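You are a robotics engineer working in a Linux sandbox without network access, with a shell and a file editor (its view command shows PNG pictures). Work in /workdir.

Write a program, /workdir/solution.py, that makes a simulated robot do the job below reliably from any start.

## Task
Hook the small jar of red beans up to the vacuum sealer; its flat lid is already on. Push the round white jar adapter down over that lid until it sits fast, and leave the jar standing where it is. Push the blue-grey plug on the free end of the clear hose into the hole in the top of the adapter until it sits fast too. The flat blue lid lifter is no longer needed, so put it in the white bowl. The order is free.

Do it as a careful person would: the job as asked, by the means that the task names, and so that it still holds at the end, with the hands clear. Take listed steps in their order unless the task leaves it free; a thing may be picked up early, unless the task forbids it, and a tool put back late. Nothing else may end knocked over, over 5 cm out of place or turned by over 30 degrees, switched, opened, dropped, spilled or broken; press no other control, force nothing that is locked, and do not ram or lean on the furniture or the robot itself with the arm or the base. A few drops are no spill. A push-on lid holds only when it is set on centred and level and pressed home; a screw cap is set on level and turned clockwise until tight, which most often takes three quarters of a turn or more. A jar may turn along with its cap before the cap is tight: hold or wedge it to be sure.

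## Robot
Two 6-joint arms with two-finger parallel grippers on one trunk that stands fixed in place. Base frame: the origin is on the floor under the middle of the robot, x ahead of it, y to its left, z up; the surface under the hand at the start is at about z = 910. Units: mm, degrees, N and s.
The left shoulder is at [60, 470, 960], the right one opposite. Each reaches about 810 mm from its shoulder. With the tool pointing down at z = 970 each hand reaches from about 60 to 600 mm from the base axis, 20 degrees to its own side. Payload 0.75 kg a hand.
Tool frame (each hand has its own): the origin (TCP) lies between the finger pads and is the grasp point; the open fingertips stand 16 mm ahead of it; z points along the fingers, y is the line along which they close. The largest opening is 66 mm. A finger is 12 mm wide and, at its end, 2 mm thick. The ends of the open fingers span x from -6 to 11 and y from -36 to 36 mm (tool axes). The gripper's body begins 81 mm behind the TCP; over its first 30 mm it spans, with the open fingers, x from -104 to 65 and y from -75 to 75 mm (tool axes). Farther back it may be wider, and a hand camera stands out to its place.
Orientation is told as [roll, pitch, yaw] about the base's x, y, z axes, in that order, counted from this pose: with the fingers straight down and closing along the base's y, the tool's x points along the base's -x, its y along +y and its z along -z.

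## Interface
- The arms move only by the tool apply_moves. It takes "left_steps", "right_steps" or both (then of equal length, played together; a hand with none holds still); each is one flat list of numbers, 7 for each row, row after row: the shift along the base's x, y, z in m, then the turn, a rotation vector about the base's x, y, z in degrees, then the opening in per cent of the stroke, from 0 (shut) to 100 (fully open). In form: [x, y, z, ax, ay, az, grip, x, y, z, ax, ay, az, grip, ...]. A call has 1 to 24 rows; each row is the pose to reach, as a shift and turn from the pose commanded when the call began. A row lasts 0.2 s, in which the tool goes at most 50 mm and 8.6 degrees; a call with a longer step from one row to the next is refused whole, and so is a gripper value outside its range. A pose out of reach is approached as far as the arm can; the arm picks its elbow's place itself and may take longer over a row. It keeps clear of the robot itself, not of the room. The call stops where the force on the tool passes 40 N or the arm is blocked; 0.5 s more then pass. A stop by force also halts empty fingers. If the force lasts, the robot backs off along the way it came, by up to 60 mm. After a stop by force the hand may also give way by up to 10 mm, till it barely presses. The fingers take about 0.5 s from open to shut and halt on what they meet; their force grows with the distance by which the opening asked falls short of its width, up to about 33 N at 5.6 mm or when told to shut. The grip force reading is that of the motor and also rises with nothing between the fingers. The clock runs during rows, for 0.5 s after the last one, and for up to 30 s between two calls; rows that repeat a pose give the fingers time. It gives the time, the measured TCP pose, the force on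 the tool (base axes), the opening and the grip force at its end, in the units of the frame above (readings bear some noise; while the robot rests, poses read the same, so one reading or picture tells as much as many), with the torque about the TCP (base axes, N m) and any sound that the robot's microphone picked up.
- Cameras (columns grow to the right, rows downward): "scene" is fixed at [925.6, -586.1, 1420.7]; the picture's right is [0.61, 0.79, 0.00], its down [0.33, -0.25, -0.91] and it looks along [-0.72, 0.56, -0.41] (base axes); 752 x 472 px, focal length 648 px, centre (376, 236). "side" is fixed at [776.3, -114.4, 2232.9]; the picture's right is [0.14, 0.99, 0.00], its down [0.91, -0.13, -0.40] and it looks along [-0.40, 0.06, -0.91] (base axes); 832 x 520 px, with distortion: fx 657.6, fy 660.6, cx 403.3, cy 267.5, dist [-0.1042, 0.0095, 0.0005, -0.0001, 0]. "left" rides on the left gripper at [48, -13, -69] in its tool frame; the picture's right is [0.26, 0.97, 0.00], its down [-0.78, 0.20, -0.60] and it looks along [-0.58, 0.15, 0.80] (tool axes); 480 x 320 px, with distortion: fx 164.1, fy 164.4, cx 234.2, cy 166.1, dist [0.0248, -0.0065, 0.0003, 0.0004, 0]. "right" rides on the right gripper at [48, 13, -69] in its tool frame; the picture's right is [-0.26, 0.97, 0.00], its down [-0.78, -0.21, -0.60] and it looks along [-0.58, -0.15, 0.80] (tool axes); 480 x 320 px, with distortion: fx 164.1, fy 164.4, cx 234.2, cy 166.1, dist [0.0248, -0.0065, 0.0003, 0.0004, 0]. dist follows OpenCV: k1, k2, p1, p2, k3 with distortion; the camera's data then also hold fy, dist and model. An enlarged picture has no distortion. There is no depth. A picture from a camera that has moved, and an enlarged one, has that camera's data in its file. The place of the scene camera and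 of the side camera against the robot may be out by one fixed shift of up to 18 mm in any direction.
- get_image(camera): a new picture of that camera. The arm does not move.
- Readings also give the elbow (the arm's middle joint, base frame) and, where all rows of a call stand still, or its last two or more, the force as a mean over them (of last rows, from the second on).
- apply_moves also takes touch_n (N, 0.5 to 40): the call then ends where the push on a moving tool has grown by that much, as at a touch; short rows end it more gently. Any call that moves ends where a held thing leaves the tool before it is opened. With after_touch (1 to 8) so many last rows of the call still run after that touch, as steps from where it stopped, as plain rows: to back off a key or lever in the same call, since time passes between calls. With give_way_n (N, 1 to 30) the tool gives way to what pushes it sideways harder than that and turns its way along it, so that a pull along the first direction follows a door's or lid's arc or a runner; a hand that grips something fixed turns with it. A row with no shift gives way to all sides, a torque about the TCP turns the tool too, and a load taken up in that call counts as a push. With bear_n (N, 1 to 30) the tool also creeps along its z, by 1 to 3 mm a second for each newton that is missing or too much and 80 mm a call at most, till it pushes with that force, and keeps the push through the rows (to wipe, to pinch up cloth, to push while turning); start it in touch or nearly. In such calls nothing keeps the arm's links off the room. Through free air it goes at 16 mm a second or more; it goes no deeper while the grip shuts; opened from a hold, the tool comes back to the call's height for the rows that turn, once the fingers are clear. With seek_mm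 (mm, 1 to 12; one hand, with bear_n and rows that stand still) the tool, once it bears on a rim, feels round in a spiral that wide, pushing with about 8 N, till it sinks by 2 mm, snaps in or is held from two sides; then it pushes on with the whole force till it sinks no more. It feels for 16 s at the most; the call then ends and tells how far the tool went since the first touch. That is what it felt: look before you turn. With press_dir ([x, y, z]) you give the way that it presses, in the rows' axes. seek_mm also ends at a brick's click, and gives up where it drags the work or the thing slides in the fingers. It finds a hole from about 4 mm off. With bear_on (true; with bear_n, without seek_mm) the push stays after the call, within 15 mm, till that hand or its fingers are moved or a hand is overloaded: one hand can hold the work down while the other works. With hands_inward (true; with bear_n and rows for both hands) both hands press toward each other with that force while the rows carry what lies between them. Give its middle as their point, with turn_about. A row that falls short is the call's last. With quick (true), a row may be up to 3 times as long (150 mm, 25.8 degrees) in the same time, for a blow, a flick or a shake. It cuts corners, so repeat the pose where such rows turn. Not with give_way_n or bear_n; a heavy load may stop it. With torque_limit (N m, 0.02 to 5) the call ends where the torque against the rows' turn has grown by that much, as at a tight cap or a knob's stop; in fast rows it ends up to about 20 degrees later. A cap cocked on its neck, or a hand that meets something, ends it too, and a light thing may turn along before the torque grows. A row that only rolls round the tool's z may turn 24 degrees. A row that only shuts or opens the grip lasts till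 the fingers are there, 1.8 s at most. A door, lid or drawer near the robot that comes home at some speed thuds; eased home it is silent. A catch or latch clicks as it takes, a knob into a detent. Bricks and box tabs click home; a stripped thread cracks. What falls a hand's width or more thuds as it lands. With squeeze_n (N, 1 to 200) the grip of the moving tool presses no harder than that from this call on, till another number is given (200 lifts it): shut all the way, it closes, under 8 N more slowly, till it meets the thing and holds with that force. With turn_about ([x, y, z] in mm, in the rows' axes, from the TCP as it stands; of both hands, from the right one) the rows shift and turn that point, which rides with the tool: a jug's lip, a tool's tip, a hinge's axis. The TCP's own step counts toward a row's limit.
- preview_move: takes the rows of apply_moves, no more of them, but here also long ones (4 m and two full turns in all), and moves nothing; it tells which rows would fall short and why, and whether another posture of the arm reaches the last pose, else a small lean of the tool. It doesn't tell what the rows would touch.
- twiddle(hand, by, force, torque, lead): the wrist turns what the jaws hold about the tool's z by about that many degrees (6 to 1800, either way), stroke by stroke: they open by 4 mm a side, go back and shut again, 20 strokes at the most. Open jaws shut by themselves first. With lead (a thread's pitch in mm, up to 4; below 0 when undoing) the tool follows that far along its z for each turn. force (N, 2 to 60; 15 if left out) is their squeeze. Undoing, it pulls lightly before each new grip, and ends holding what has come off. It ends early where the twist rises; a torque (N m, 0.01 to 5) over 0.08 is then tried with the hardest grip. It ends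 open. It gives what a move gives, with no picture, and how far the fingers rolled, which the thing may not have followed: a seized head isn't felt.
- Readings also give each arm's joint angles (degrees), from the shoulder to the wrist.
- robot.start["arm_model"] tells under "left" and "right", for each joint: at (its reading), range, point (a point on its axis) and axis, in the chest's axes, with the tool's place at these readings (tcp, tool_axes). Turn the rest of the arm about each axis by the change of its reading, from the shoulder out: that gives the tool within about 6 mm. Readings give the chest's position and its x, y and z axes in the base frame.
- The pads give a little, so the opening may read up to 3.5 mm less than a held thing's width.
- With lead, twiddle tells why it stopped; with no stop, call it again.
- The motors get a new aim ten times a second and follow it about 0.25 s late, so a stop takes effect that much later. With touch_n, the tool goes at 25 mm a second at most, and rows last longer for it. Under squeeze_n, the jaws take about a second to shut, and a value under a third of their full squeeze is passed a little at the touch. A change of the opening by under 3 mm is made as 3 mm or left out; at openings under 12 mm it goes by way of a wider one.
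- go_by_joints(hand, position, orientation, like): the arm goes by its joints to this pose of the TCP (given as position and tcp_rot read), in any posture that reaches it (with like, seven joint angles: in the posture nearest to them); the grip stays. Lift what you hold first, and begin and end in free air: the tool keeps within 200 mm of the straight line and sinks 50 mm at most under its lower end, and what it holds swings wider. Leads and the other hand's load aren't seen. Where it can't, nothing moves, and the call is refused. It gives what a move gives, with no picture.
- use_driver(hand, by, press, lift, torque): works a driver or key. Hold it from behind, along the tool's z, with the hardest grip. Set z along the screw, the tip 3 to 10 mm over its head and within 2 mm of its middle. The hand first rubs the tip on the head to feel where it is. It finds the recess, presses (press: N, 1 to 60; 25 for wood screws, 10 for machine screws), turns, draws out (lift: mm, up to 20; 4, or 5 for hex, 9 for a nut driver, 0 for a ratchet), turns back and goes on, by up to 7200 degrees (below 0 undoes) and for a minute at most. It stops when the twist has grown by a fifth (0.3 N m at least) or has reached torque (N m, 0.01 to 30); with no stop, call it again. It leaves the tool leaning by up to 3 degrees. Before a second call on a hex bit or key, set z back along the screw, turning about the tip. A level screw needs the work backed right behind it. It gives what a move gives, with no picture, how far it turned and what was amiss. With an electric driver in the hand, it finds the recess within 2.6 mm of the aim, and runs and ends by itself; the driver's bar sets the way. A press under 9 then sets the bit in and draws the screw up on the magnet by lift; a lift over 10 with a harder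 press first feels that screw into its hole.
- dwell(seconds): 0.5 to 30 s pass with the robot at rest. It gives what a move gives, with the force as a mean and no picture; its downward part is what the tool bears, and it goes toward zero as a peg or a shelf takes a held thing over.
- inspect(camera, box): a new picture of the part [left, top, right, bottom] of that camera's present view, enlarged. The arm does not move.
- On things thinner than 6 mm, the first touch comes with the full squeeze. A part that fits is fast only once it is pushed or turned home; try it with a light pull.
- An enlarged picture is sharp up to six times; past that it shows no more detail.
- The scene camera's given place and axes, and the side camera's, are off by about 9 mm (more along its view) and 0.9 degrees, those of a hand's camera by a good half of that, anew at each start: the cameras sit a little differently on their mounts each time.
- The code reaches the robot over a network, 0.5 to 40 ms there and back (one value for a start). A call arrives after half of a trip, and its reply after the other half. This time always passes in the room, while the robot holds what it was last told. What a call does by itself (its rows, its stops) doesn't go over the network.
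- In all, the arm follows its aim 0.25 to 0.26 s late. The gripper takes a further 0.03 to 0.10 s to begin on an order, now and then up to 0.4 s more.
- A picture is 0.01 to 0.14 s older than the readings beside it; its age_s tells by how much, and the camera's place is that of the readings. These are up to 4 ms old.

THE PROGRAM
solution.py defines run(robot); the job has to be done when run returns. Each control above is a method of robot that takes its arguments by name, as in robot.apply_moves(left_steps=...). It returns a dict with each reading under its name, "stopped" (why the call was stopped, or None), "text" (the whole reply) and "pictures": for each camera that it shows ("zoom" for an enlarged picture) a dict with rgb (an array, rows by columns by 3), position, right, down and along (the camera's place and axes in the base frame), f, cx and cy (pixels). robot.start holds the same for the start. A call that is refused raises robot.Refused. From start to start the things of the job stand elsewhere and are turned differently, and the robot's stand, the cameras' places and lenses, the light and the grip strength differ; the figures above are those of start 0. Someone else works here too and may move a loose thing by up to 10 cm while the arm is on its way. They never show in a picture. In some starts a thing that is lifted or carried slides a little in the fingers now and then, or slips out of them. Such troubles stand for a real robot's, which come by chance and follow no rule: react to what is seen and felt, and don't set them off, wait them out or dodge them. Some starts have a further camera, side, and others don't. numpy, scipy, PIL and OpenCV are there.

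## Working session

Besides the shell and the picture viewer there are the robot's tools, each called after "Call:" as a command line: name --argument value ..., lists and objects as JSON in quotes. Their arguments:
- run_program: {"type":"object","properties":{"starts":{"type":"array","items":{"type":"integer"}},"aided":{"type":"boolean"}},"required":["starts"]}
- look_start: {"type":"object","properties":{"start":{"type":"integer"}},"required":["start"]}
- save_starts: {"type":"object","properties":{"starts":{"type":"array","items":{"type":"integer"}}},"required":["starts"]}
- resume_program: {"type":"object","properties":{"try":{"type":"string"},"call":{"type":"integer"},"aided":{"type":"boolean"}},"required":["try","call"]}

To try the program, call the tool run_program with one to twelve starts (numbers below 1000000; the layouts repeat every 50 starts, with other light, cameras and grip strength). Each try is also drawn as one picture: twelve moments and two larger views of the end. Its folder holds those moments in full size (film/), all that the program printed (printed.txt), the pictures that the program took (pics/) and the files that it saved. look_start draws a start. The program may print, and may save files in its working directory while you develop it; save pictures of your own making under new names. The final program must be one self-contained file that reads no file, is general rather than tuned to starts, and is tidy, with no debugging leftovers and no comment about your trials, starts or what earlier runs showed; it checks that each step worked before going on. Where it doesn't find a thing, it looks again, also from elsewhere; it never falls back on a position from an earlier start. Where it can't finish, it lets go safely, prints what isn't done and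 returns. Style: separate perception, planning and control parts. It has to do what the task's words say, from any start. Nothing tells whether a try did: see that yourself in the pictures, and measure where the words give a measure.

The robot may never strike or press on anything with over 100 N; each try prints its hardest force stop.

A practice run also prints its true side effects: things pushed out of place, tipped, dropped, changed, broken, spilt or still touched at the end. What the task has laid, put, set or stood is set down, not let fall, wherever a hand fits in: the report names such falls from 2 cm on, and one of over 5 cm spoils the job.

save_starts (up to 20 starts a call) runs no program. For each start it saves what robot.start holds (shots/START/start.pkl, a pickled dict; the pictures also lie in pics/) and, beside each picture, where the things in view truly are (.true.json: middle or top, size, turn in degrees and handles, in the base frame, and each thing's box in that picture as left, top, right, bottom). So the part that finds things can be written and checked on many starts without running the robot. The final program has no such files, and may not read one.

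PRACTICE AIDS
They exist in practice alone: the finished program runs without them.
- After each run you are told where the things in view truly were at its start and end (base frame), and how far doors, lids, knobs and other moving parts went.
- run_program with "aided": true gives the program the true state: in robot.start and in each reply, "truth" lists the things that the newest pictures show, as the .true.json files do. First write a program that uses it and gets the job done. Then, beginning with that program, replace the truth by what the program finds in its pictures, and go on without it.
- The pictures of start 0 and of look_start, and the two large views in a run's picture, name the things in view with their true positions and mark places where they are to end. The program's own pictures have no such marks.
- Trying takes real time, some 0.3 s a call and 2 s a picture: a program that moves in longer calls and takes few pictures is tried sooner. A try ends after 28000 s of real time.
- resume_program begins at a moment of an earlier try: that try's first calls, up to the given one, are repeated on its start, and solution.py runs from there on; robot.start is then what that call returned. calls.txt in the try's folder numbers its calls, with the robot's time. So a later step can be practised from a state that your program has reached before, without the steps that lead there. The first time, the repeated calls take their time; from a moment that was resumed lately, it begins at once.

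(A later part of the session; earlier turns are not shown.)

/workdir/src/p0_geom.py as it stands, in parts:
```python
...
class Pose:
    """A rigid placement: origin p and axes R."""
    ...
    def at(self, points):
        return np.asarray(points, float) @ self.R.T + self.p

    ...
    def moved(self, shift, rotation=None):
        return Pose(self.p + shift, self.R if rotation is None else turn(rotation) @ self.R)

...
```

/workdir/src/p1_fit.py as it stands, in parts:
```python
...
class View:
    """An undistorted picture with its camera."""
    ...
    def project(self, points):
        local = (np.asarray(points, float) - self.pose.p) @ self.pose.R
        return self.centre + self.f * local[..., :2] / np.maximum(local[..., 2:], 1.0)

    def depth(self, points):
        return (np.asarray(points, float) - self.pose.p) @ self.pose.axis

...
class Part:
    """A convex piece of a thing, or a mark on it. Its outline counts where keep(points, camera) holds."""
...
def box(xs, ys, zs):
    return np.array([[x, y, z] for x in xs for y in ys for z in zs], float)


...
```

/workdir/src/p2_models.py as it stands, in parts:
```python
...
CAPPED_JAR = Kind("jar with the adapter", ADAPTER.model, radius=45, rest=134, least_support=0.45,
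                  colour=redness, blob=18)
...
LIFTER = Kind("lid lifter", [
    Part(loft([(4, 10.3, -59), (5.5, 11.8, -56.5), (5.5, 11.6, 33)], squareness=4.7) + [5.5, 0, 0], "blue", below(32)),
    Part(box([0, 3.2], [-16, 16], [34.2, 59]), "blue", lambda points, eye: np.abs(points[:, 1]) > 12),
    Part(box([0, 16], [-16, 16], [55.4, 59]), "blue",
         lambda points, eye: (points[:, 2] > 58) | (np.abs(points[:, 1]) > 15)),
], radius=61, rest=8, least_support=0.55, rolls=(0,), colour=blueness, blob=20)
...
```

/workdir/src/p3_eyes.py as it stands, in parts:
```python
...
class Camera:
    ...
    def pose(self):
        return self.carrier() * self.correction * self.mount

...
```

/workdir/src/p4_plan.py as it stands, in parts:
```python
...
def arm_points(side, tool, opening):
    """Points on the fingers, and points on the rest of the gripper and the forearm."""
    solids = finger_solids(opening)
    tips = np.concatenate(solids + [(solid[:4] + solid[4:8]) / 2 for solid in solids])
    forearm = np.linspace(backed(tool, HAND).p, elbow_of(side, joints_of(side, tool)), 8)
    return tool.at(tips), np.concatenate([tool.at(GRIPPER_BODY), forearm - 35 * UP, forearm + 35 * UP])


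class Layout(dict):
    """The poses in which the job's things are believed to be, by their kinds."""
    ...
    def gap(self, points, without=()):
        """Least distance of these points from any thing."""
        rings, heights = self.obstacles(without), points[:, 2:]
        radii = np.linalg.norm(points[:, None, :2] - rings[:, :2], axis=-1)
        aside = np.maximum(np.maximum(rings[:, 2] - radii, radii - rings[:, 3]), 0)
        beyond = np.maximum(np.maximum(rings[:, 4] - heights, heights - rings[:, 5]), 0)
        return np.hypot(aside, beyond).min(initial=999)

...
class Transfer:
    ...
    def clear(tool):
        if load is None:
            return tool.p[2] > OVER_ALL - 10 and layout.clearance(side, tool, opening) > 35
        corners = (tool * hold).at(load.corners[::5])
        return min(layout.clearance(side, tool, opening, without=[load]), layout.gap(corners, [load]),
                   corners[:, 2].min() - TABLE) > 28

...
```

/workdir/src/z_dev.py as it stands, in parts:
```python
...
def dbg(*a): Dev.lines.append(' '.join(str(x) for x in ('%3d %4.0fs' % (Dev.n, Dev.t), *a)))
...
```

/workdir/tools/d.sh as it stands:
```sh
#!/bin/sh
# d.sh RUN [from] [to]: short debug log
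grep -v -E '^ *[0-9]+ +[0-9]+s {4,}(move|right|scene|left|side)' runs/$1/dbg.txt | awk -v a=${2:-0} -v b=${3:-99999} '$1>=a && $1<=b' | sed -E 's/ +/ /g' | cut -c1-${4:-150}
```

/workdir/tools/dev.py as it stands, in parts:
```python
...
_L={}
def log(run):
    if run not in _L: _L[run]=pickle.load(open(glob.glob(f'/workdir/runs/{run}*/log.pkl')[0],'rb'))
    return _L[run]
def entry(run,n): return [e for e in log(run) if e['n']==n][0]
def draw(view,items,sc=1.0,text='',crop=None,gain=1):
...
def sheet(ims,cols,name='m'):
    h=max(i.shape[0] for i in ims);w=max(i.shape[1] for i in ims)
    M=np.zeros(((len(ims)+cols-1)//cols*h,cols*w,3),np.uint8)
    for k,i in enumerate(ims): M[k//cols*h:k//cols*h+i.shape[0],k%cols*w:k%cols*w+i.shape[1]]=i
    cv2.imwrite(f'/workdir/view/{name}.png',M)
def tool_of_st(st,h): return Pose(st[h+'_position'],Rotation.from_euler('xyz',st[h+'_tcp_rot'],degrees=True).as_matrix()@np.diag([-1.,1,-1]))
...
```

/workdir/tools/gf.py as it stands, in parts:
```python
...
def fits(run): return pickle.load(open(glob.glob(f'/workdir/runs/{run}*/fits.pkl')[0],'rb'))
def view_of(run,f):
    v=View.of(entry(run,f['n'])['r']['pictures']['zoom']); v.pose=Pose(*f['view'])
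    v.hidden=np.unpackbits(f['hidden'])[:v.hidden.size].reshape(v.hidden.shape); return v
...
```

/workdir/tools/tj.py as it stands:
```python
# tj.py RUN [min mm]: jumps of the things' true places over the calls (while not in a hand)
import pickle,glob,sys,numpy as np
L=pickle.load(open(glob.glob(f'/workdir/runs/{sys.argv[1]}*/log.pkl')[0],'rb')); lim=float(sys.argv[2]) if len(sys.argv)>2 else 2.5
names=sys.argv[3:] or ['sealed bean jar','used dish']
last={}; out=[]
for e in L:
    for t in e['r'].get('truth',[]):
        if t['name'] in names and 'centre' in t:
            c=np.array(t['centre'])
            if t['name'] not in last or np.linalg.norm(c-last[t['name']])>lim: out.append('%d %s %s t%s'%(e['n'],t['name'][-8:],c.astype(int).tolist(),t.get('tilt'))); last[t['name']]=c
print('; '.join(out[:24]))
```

View /workdir/runs/020_start7/film.png

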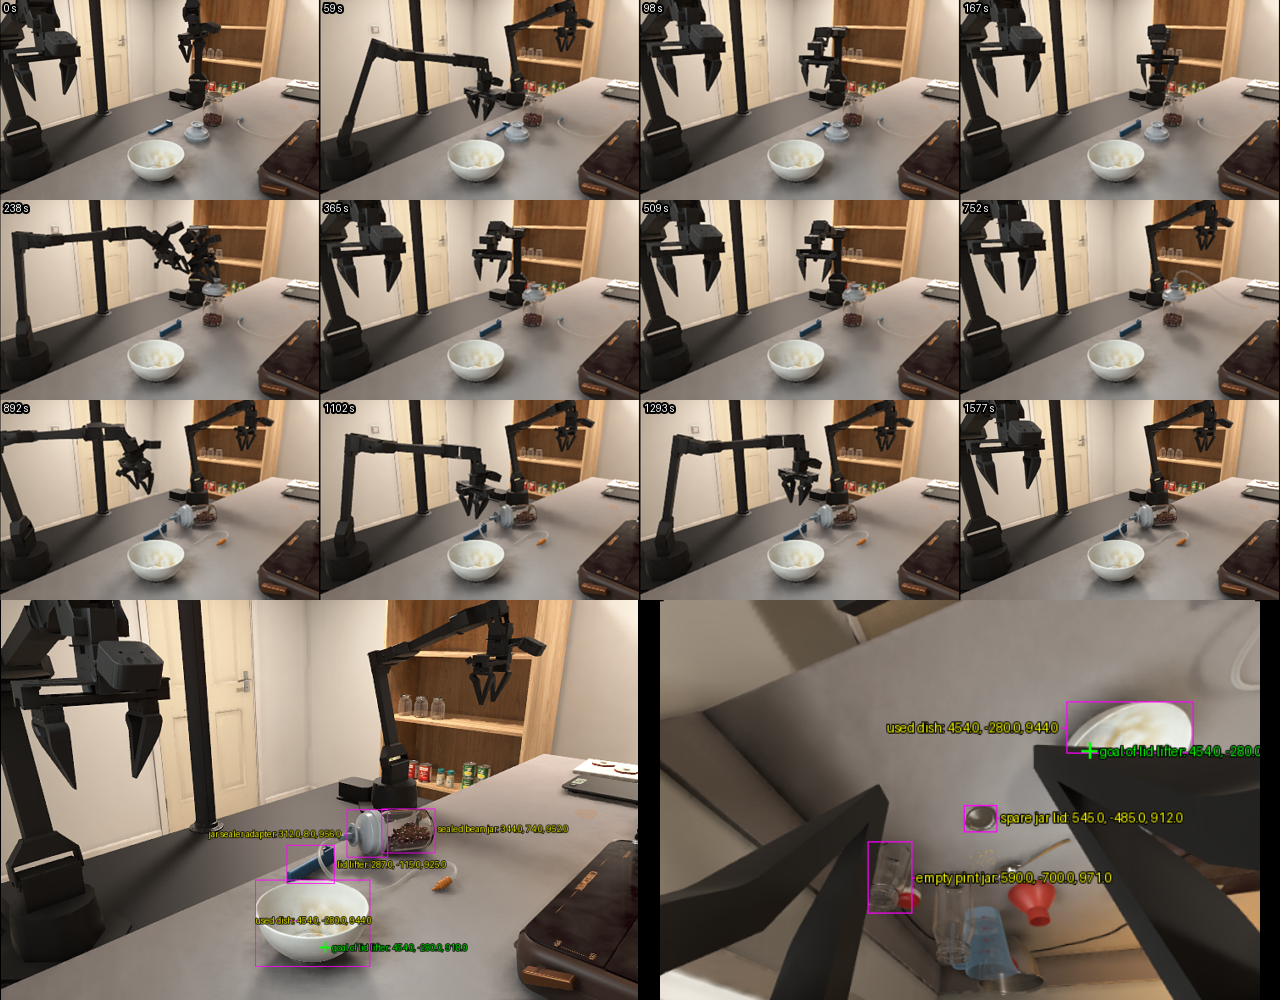

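```bash
cd /workdir && python - <<'E'
exec(open('/workdir/tools/dev.py').read())
for n in range(476,485):
    e=entry('020_start7',n); print(n,e['name'],[k for k in e['kw']],e['st']['left_position'],e['st']['right_position'],e['st']['right_tcp_rot'],e['st']['right_ft_force'])
e=entry('020_start7',482); k=[k for k in e['kw']][0]; s=k.split('_')[0]; b=tool_of_st(entry('020_start7',481)['st'],s)
lay=Layout({CAPPED_JAR:Pose([375,124,1018])})
for r in np.array(e['kw'][k]).reshape(-1,7)[::2]:
    t=b.moved(r[:3]*1000,r[3:6]); tips,body=arm_points(s,t,66); print('%s %.0f/%.0f'%(t.p.astype(int).tolist(),lay.gap(tips),lay.gap(body)),end=' ')
print(); print(entry('020_start7',78)['r']['text'][:400])
for r,ns in (('020_start3',0),('020_start16',0),('020_start7',0)):
    for e in log(r):
        if 'left the tool' in (e['r'].get('stopped') or ''):
            k=[k for k in e['kw']][0]; s=k.split('_')[0]; p=entry(r,e['n']-1)
            print(r,e['n'],len(e['kw'][k])//7,p['st'][s+'_position'],e['st'][s+'_position'],e['st'][s+'_opening'],[l for l in e['r']['text'].split('\n') if l.startswith('heard')])
E
python tools/tj.py 020_start3 12 'lid lifter' 'jar sealer adapter' 'grey hose plug' | cut -c1-900; echo; python tools/tj.py 020_start16 12 'lid lifter' 'jar sealer adapter' 'grey hose plug'| cut -c1-900; grep -h -E 'TROUBLE|take|NOT WH' runs/020_start{3,16}/dbg.txt | cut -c1-90
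```

```text
476 apply_moves ['left_steps'] [217.9, 26.8, 1075.7] [314.6, -471.0, 1171.3] [-1.2, 0.1, 0.4] [0.6, 1.0, -4.9]
477 inspect ['camera', 'box'] [217.9, 26.8, 1075.7] [314.6, -471.0, 1171.3] [-1.2, 0.1, 0.4] [0.6, 1.0, -4.9]
478 apply_moves ['left_steps'] [322.0, 472.6, 1173.8] [314.3, -471.2, 1172.4] [-1.2, -0.1, 0.3] [3.0, 0.7, -1.7]
479 apply_moves ['right_steps'] [321.3, 472.9, 1173.7] [236.1, -95.7, 1080.3] [-0.5, -23.9, 87.3] [0.9, 0.9, 6.2]
480 inspect ['camera', 'box'] [321.3, 472.9, 1173.7] [236.1, -95.7, 1080.3] [-0.5, -23.9, 87.3] [0.9, 0.9, 6.2]
481 apply_moves ['right_steps'] [320.6, 472.7, 1174.0] [315.7, -466.9, 1169.2] [-1.5, -0.1, 0.3] [2.0, 1.3, -6.8]
482 apply_moves ['left_steps'] [289.0, 17.7, 1109.9] [314.7, -467.7, 1171.4] [-1.5, -0.2, 0.0] [0.1, 1.1, -5.9]
483 apply_moves ['left_steps'] [249.2, -20.8, 1067.1] [314.7, -467.7, 1171.7] [-1.5, -0.3, -0.1] [1.2, 1.1, -4.2]
484 inspect ['camera', 'box'] [249.2, -20.8, 1067.1] [314.7, -467.7, 1171.7] [-1.5, -0.3, -0.1] [1.2, 1.1, -4.2]
[320, 472, 1174] 293/304 [354, 437, 1166] 255/271 [374, 396, 1162] 215/240 [388, 349, 1157] 172/209 [396, 298, 1151] 129/179 [395, 244, 1145] 90/157 [385, 189, 1138] 56/143 [366, 132, 1131] 44/128 [353, 105, 1127] 38/118 [338, 77, 1123] 34/111 [321, 51, 1119] 46/107 [301, 25, 1114] 63/102 
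time_s: 128.3
left_position: [320.0, 474.3, 1179.8]
left_tcp_rot: [-2.2, -1.3, -0.1]
left_ft_force: [3.3, -0.1, 2.9]
left_wrist_torque: [0.03, 0.08, 0.02]
left_opening: 65.9
left_finger_force: 0.1
left_joint angles: [-2.7, -15.2, 0.0, 82.9, 2.4, 111.2, -2.0]
left_elbow: [39.1, 469.0, 1265.0]
right_position: [349.9, -80.1, 1028.0]
right_tcp_rot: [-11.9, -6.7, 97.3]
right_ft_force: [6.3, 8.7, 6.1]
r
020_start3 134 4 [496.1, 280.1, 933.8] [495.7, 281.3, 957.2] 0.0 []
020_start16 217 24 [444.9, 229.1, 952.6] [445.4, 230.7, 1081.0] 0.0 []
020_start7 78 18 [314.9, -44.1, 950.8] [349.9, -80.1, 1028.0] 0.0 []
1  adapter [430, 9, 936] t0; 1 d lifter [417, -91, 919] t0; 1 ose plug [492, 289, 916] t90; 38  adapter [431, 9, 958] t1; 39  adapter [427, 194, 1132] t2; 48  adapter [421, 199, 1086] t1; 53  adapter [422, 198, 1067] t1; 62  adapter [423, 200, 1053] t2; 101 d lifter [420, -94, 940] t1; 102 d lifter [412, -229, 1036] t14; 105 d lifter [405, -234, 991] t13; 108 d lifter [404, -234, 966] t13; 162 ose plug [489, 289, 938] t91; 163 ose plug [412, 197, 1133] t27; 164 ose plug [424, 192, 1127] t2; 173 ose plug [423, 199, 1100] t2; 179 ose plug [423, 199, 1087] t1

1  adapter [437, -52, 936] t0; 1 d lifter [258, -12, 919] t0; 1 ose plug [442, 239, 916] t90; 35 d lifter [286, -70, 919] t0; 78 d lifter [295, -78, 919] t0; 79 d lifter [291, -78, 941] t1; 80 d lifter [314, -277, 1043] t2; 83 d lifter [315, -285, 990] t1; 86 d lifter [312, -284, 966] t3; 107  adapter [438, -52, 959] t1; 108  adapter [378, -71, 981] t1; 110  adapter [376, -70, 952] t1; 112  adapter [378, -71, 937] t1; 132  adapter [379, -73, 964] t0; 133  adapter [400, 57, 1094] t2; 141  adapter [382, 67, 1123] t0; 143  adapter [381, 74, 1084] t1; 146  adapter [383, 74, 1070] t1; 167  adapter [380, 71, 1055] t0; 172  adapter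 [380, 70, 1042] t0; 216 ose plug [441, 239, 940] t91; 217 ose plug [422, 254, 916] t90; 247 ose plug [421, 253, 941] t90; 248 ose plug [397, 118, 1116] t28
 28   55s take adapter left final True cost 0.0 [-52.  38.  64.   5.  46. -10.]
 88  137s take lid lifter right final True cost 2.2 [ 53.  49.  49. -17.  83.  42.]
120  179s take plug left final True cost 4.0 [-17.  42.  62. -16.  84.  61.]
134  197s TROUBLE the left arm was stopped in row 4 (left hand): the held thing left the t
147  222s take plug left final True cost 3.7 [-17.  42.  61. -15.  85.  64.]
 29   53s take lid lifter right final True cost 0.7 [ 64.  36.  71.   5.  65. -31.]
 39   67s NOT WHERE PLANNED
 65  124s take lid lifter right final True cost 0.7 [ 59.  33.  74.   0.  72. -34.]
 97  163s take adapter right final False cost 0.0 [ 42.  37.  67.  22.  51. -43.]
119  198s take adapter left final True cost 0.3 [-74.  59.  39.  57.  72. -88.]
198  310s take plug left final True cost 1.2 [ -35.   39.   65.    7.   83. -138.]
217  337s TROUBLE the left arm was stopped in row 5 (left hand): the held thing left the t
231  365s take plug left final True cost 1.2 [ -34.   34.   73.    7.   80. -140.]
```

```bash
cd /workdir && cat > tools/tk.py <<'E'
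# tk.py PATTERN: the takes of long things
import glob,pickle,sys,re,os
for d in sorted(glob.glob(f'/workdir/runs/{sys.argv[1]}*')):
    L={e['n']:e for e in pickle.load(open(d+'/log.pkl','rb'))}; out=None
    for l in open(d+'/dbg.txt'):
        l=re.sub(' +',' ',l.strip()); w=l.split(); 
        if len(w)<3 or not w[0].isdigit(): continue
        n=int(w[0])
        if w[2]=='take':
            if out and 'miss' in out: print(out)
            side='left' if ' left ' in l else 'right'; out=None if 'adapter' in l else '%s %d %s %s'%(os.path.basename(d)[2:].replace('_start',':'),n,w[3],side[0])
        elif out is None: continue
        elif w[2]=='miss': out+=' miss'+l.split('miss')[1]+' Fz %.0f'%L[n]['st'][side+'_ft_force'][2]
        elif w[2]=='width': out+=' w'+w[3]
        elif w[2]=='hold' and 'hold' not in out: out+=' hold '+l[l.index('['):].replace('moved','').replace('turned','').replace('sup ','').replace('seen ','')
        elif w[2]=='TROUBLE': out+=' TROUBLE '+l[-75:-45]
    if out and 'miss' in out: print(out)
E
python tools/tk.py 020 | cut -c1-175
```

```text
0:1 29 lid r miss [1.5 1.9 2.5] Fz 13 w23.9 hold [ 8.2 0. 17.5]  [-0.5 0.1 1.8]  [-11.2 -1.3 3.6] 0.86 0.71
0:1 134 plug l miss [0.2 0.2 0.8] Fz 1 w16.9 hold [ 5.5 0. 15.2]  [-1.3 -0.9 1.8]  [-9.5 3.1 1.6] 0.86 0.73
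0:13 29 lid r miss [2.7 0.9 3. ] Fz 4 w23.9 hold [ 8.6 0. 19.1]  [0.4 0.6 1. ]  [-9.4 -1.2 3.2] 0.85 0.80
0:13 139 plug l miss [-0.2 -0.8 1.7] Fz 17 w16.2 hold [ 6.5 0. 14. ]  [-0.9 -0.2 0.6]  [-1.1 0.8 0.1] 0.82 0.63
0:13 167 plug l miss [-0. -1.3 0.9] Fz 5 w16.1 hold [ 1.5 0. 12.6]  [ 0.6 -0.3 3.3]  [-3.6 -9.9 -0.4] 0.79 0.59
0:16 65 lid r miss [0.3 1.6 2.4] Fz 17 w22.9 hold [ 5.4 0. 14.1]  [ 0.5 -0.7 2. ]  [3.7 2.6 0.9] 0.86 0.75
0:16 198 plug l miss [ 0.9 -0.2 2.4] Fz 0 w16.2 TROUBLE ): the held thing left the too
0:16 231 plug l miss [ 0.4 -0.1 1.4] Fz 2 w16.2 hold [ 4.9 0. 12.8]  [0.2 0.6 2. ]  [ 0.5 -2.1 -0.2] 0.76 0.61
0:17 33 lid r miss [ 1. -1.4 2. ] Fz -0 w22.7 hold [ 6.6 0. 13.3]  [-0.4 0.3 0.4]  [-0.9 -0.3 0.2] 0.86 0.78
0:17 133 plug l miss [-0. 0.9 2.2] Fz 16 w16.2 hold [12.4 0. 18.8]  [-0.2 0.6 0.6]  [-7.5 -1.5 -5.2] 0.90 0.72
0:17 163 plug l miss [0.7 0.2 1.8] Fz 9 w16.2 hold [ 1.9 0. 12.8]  [ 2.2 -0. -1. ]  [-2.1 2.2 -0.9] 0.72 0.45
0:19 94 lid r miss [-0.2 -1. 1.8] Fz 6 w23.3 hold [ 6.8 0. 18. ]  [-1.3 -0.2 0.6]  [-0.2 0.2 -0.1] 0.86 0.67
0:19 127 plug l miss [ 0.3 1. -0.6] Fz 6 w16.8 hold [ 5.4 0. 13.8]  [-0.1 0.2 2.7]  [-5.2 5.2 0.6] 0.78 0.74
0:28 31 lid r miss [ 2.2 2.3 10.3] Fz 28 w29.9 TROUBLE 50 
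0:28 181 plug l miss [-0. -0.4 -0.1] Fz 8 w16.8 hold [ 5.5 0. 14.8]  [-2.7 -0. 3.4]  [-12.8 1. 0.7] 0.60 0.68
0:28 230 lid r miss [1. 2.1 6.8] Fz 15 w24.4 hold [ 8.4 0. 20.8]  [-1. -3.6 3.8]  [-10. 0. 1.5] 0.87 0.80
0:3 88 lid r miss [-0.8 -1.5 5. ] Fz 12 w24.1 hold [ 6.9 0. 19.5]  [-1.4 -1.1 3.2]  [-16.2 2.5 2.7] 0.80 0.79
0:3 120 plug l miss [ 1.2 0.4 -0.9] Fz 4 w17.0 TROUBLE ): the held thing left the too
0:3 147 plug l miss [-1.5 -0.7 0.2] Fz -2 w17.0 hold [ 4.2 0. 14.9]  [-2. -0.3 2. ]  [-11.1 4.3 2.2] 0.82 0.71
0:7 62 lid r miss [0.1 0.7 3.8] Fz 6 w24.2 TROUBLE ): the held thing left the too
0:7 368 plug l miss [0.3 0.2 1.1] Fz 3 w17.0 hold [ 2. 0. 15.6]  [ 0.8 -0.1 1.5]  [1.1 4.4 0.3] 0.78 0.63
```

```bash
cd /workdir && tools/d.sh 020_start28 28 400 130 | grep -v -E 'slant|glimpse|mount|check \w+ (bowl|adapter|plug|jar)|GAP|bear|ease|adapter' | head -40; python tools/tj.py 020_start28 3 'lid lifter' 'jar sealer adapter' | cut -c1-500; python - <<'E'
exec(open('/workdir/tools/dev.py').read())
for e in log('020_start28'):
    if e['r'].get('stopped'): print(e['n'],list(e['kw']),e['r']['stopped'][:80],e['st']['right_position'],e['st']['right_tcp_rot'])
E
python tools/gf.py 020_start28 3 34-50 020_start7:113 206 318
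```

```text
 28 52s check left lid lifter [389.9 32.2 910.3] err [ 1.9 7.2 -8.7] head 106 pitch -0 roll 1 sup 0.90 seen 1.00
 31 61s take lid lifter right final True cost 1.4 [ 58. 52. 44. -2. 67. -49.]
 38 74s standoff 110 lid lifter [392.3 46.9 908.5] err [ 4.3 21.9 -10.5] head 105 pitch 0 roll -2 sup 0.88 seen 1.00
 41 78s standoff 40 lid lifter [391.8 40.6 905.9] err [ 3.8 15.6 -13.1] head 104 pitch -2 roll -3 sup 0.80 seen 0.84
 45 81s standoff 10 lid lifter [392.3 40.2 906.7] err [ 2.3 14.2 -12.3] head 105 pitch -0 roll -3 sup 0.79 seen 0.90
 47 84s miss [ 2.2 2.3 10.3]
 48 84s >> stopped in row 1 (right hand): the force on the tool passed its limit at 45 N (the readings are from after the stop); t
 48 84s width 29.9
 50 87s TROUBLE the fingers missed the lid lifter
 77 145s blue share [-0.09, -0.0, 0.04, 0.04, 0.04]
 80 155s check left lid lifter [395.8 34.8 911. ] err [ 0.8 6.8 -8. ] head 106 pitch -1 roll 2 sup 0.91 seen 1.00
 90 171s miss [1. 0.4 0.1]
 91 173s width 40.0
137 234s >> heard: snap
140 240s take lid lifter right final True cost 1.5 [ 57. 54. 41. -2. 68. -50.]
144 247s standoff 110 lid lifter [395.2 46.5 909.7] err [ 0.2 18.5 -9.3] head 107 pitch 3 roll 1 sup 0.92 seen 1.00
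146 249s standoff 40 lid lifter [395.9 44.4 906.9] err [ 0.9 16.4 -12.1] head 105 pitch -2 roll -5 sup 0.83 seen 0.95
150 252s standoff 10 lid lifter [397.3 43.2 906.6] err [ 2.3 15.2 -12.4] head 106 pitch 1 roll 0 sup 0.78 seen 0.93
152 255s >> stopped in row 3 (right hand): the force on the tool passed its limit at 40 N (the readings are from after the stop); 
152 255s TROUBLE the right arm was stopped in row 3 (right hand): the force on the tool passed its limit at 40 N (the readings are
176 309s blue share [-0.09, -0.01, 0.04, 0.04, 0.04]
179 318s check left lid lifter [397.1 35.5 911.2] err [ 2.1 7.5 -7.8] head 106 pitch -0 roll 2 sup 0.91 seen 1.00
181 324s take plug left final True cost 3.6 [-13. 30. 79. -15. 80. 70.]
184 331s standoff 110 plug [440.7 342.9 917.3] err [-1.3 3.9 1.3] head -80 pitch -2 roll -4 sup 0.97 seen 1.00
188 335s standoff 40 plug [441.1 342.4 920.3] err [-0.9 3.4 4.3] head -79 pitch -4 roll -0 sup 0.80 seen 1.00
192 338s standoff 10 plug [440.8 342. 919.6] err [-1.2 3. 3.6] head -79 pitch -3 roll 0 sup 0.77 seen 1.00
194 340s miss [-0. -0.4 -0.1]
195 342s width 16.8
198 351s carried plug [ -3. 23. 95. -93. 108. 115.]
199 351s hold plug [ 5.5 0. 14.8] moved [-2.7 -0. 3.4] turned [-12.8 1. 0.7] sup 0.60 seen 0.68
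224 389s >> heard: snap
230 405s take lid lifter right final True cost 1.5 [ 57. 54. 40. -1. 69. -50.]
234 412s standoff 110 lid lifter [396. 46.7 905. ] err [ 1. 18.7 -14. ] head 104 pitch -4 roll -5 sup 0.86 seen 1.00
236 414s standoff 40 lid lifter [395. 43.5 907.8] err [ 0. 15.5 -11.2] head 105 pitch -2 roll -6 sup 0.80 seen 1.00
240 418s standoff 10 lid lifter [394.3 42.3 910.9] err [-0.7 14.3 -8.1] head 106 pitch 1 roll -0 sup 0.85 seen 1.00
242 420s miss [1. 2.1 6.8]
243 421s width 24.4
245 426s carried lid lifter [ 28. 39. 45. 11. 96. -75.]
247 427s bowl bowl [ 474.5 -209.9 936.4] err [ 4.5 11.1 -7.6] tilt 0.8 sup 0.71 seen 0.51
251 432s bowl bowl [ 473.8 -211.6 936.1] err [ 3.8 9.4 -7.9] tilt 1.4 sup 0.70 seen 0.42
1  adapter [497, 51, 936] t0; 1 d lifter [388, 25, 919] t0; 48 d lifter [395, 28, 919] t0; 92  adapter [498, 50, 961] t0; 93  adapter [376, 241, 1138] t1; 99  adapter [376, 248, 1124] t0; 102  adapter [378, 247, 1085] t0; 105  adapter [376, 246, 1066] t1; 109  adapter [377, 248, 1062] t1; 113  adapter [377, 246, 1057] t1; 114  adapter [377, 246, 1053] t1; 115  adapter [378, 246, 1047] t1; 119  adapter [378, 246, 1042] t0; 243 d lifter [399, 31, 919] t0; 244 d lifter [400, 29, 940] t0; 245 d lift
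48 ['right_steps'] stopped in row 1 (right hand): the force on the tool passed its limit at 45 N (t [387.1, 42.5, 930.5] [-16.8, -8.1, 108.2]
152 ['right_steps'] stopped in row 3 (right hand): the force on the tool passed its limit at 40 N (t [388.7, 45.3, 932.1] [-18.4, -7.2, 109.7]
```

View /workdir/view/m.png

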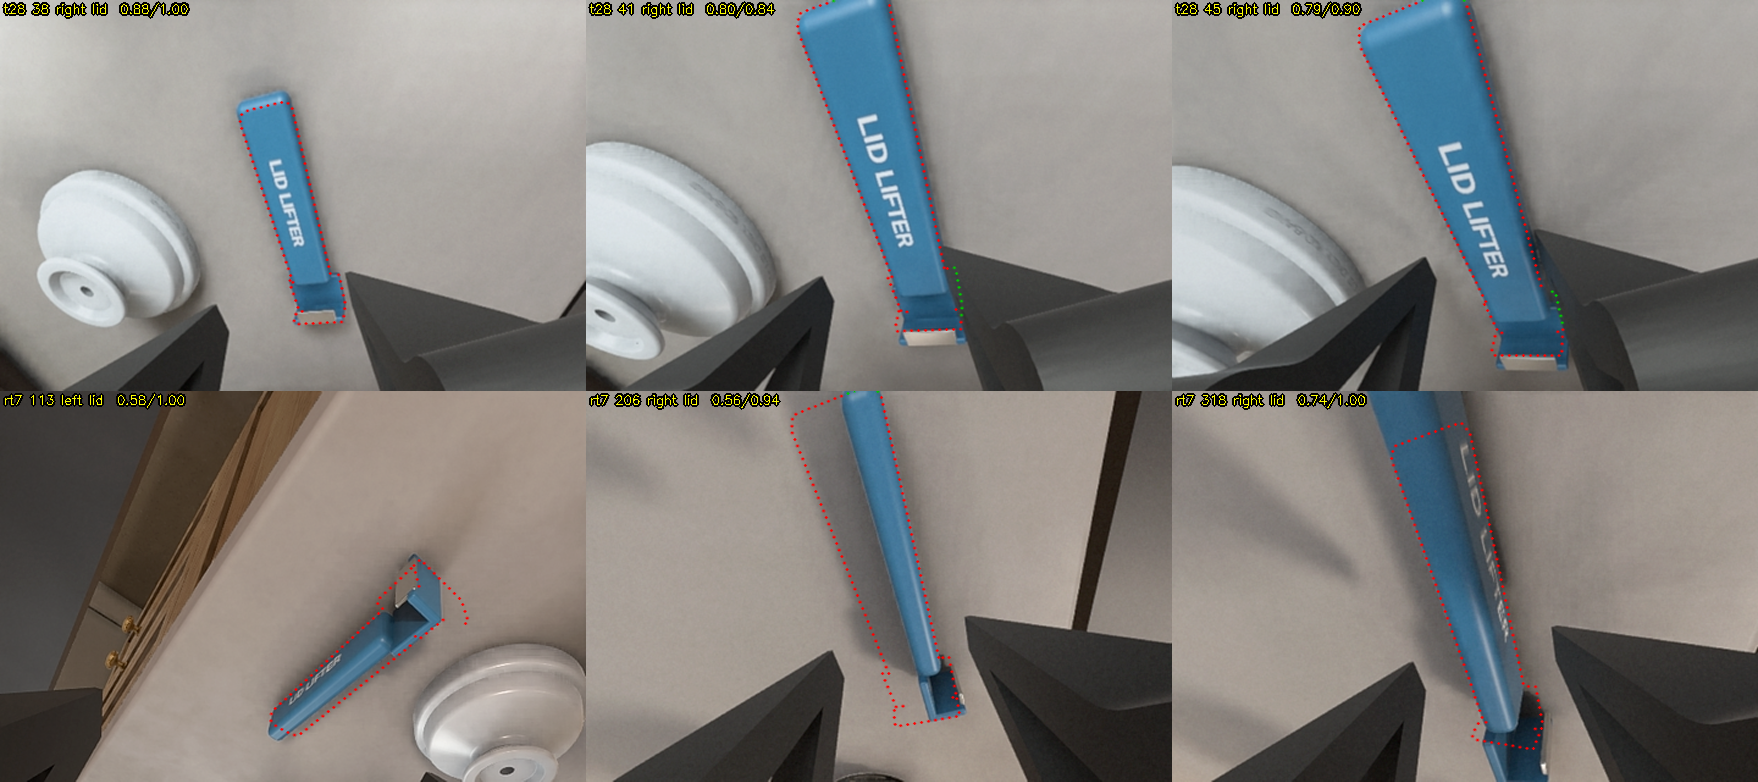

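```bash
cd /workdir && cat > /tmp/l1.py <<'E'
exec(open('/workdir/tools/gf.py').read().split("if __name__")[0])
D=[]
for r in sorted(glob.glob('/workdir/runs/0[12][089]_*')):
    run=os.path.basename(r)
    if not os.path.exists(r+'/dbg.txt') or run=='018_start43' or run<'018': continue
    ns={int(l.split()[0]):l for l in open(r+'/dbg.txt') if ('lid lifter' in l and (' check ' in l or 'standoff' in l))}
    for f in fits(run):
        if f['n'] in ns and f['kind']=='lid lifter':
            v=view_of(run,f); t=entry(run,f['n'])['truth']['lid lifter']
            D.append((run,f['n'],(v.rgb,v.f,v.centre,v.pose.p,v.pose.R,v.hidden),f['pose'],t,ns[f['n']].split()[2:4]))
    _L.clear()
pickle.dump(D,open('/tmp/lift.pkl','wb')); print(len(D),sum(d[4]['tilt']>45 for d in D)); print(D[-1][4])
E
python /tmp/l1.py; cat > /tmp/l2.py <<'E'
exec(open('/workdir/tools/dev.py').read())
D=pickle.load(open('/tmp/lift.pkl','rb')); ims=[]
LIP=[Part(box([16,17.2],[-12,12],[49,58]),mark=True)]
seen=set()
for run,n,(rgb,f,c,p,R,hid),P,t,tag in D:
    if t['tilt']>45 or (run,tag[0]) in seen or tag[1] in('110','10'): continue
    v=View(rgb,f,c,Pose(p,R)); P=Pose(*P)
    q=v.project(P.at([8,0,47])); h=32*v.f/v.depth(P.at([8,0,47])); sc=145/h
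    if min(q)<h*.7 or np.any(q>v.size-h*.7): continue
    seen.add((run,tag[0]))
    ims.append(draw(v,[(LIFTER.model,P),(LIP,P,(0,255,255))],sc,'%s %d'%(run[-6:],n),crop=np.maximum([q[0]-h,q[1]-h,q[0]+h,q[1]+h],0)))
sheet(ims[:18],6)
E
python /tmp/l2.py
```

```text
117 24
{'name': 'lid lifter', 'centre': [287.0, -115.0, 925.0], 'size': [118.0, 32.0, 18.0], 'yaw': 93.0, 'tilt': 90, 'foot_top_z': [906.0, 943.0]}
```

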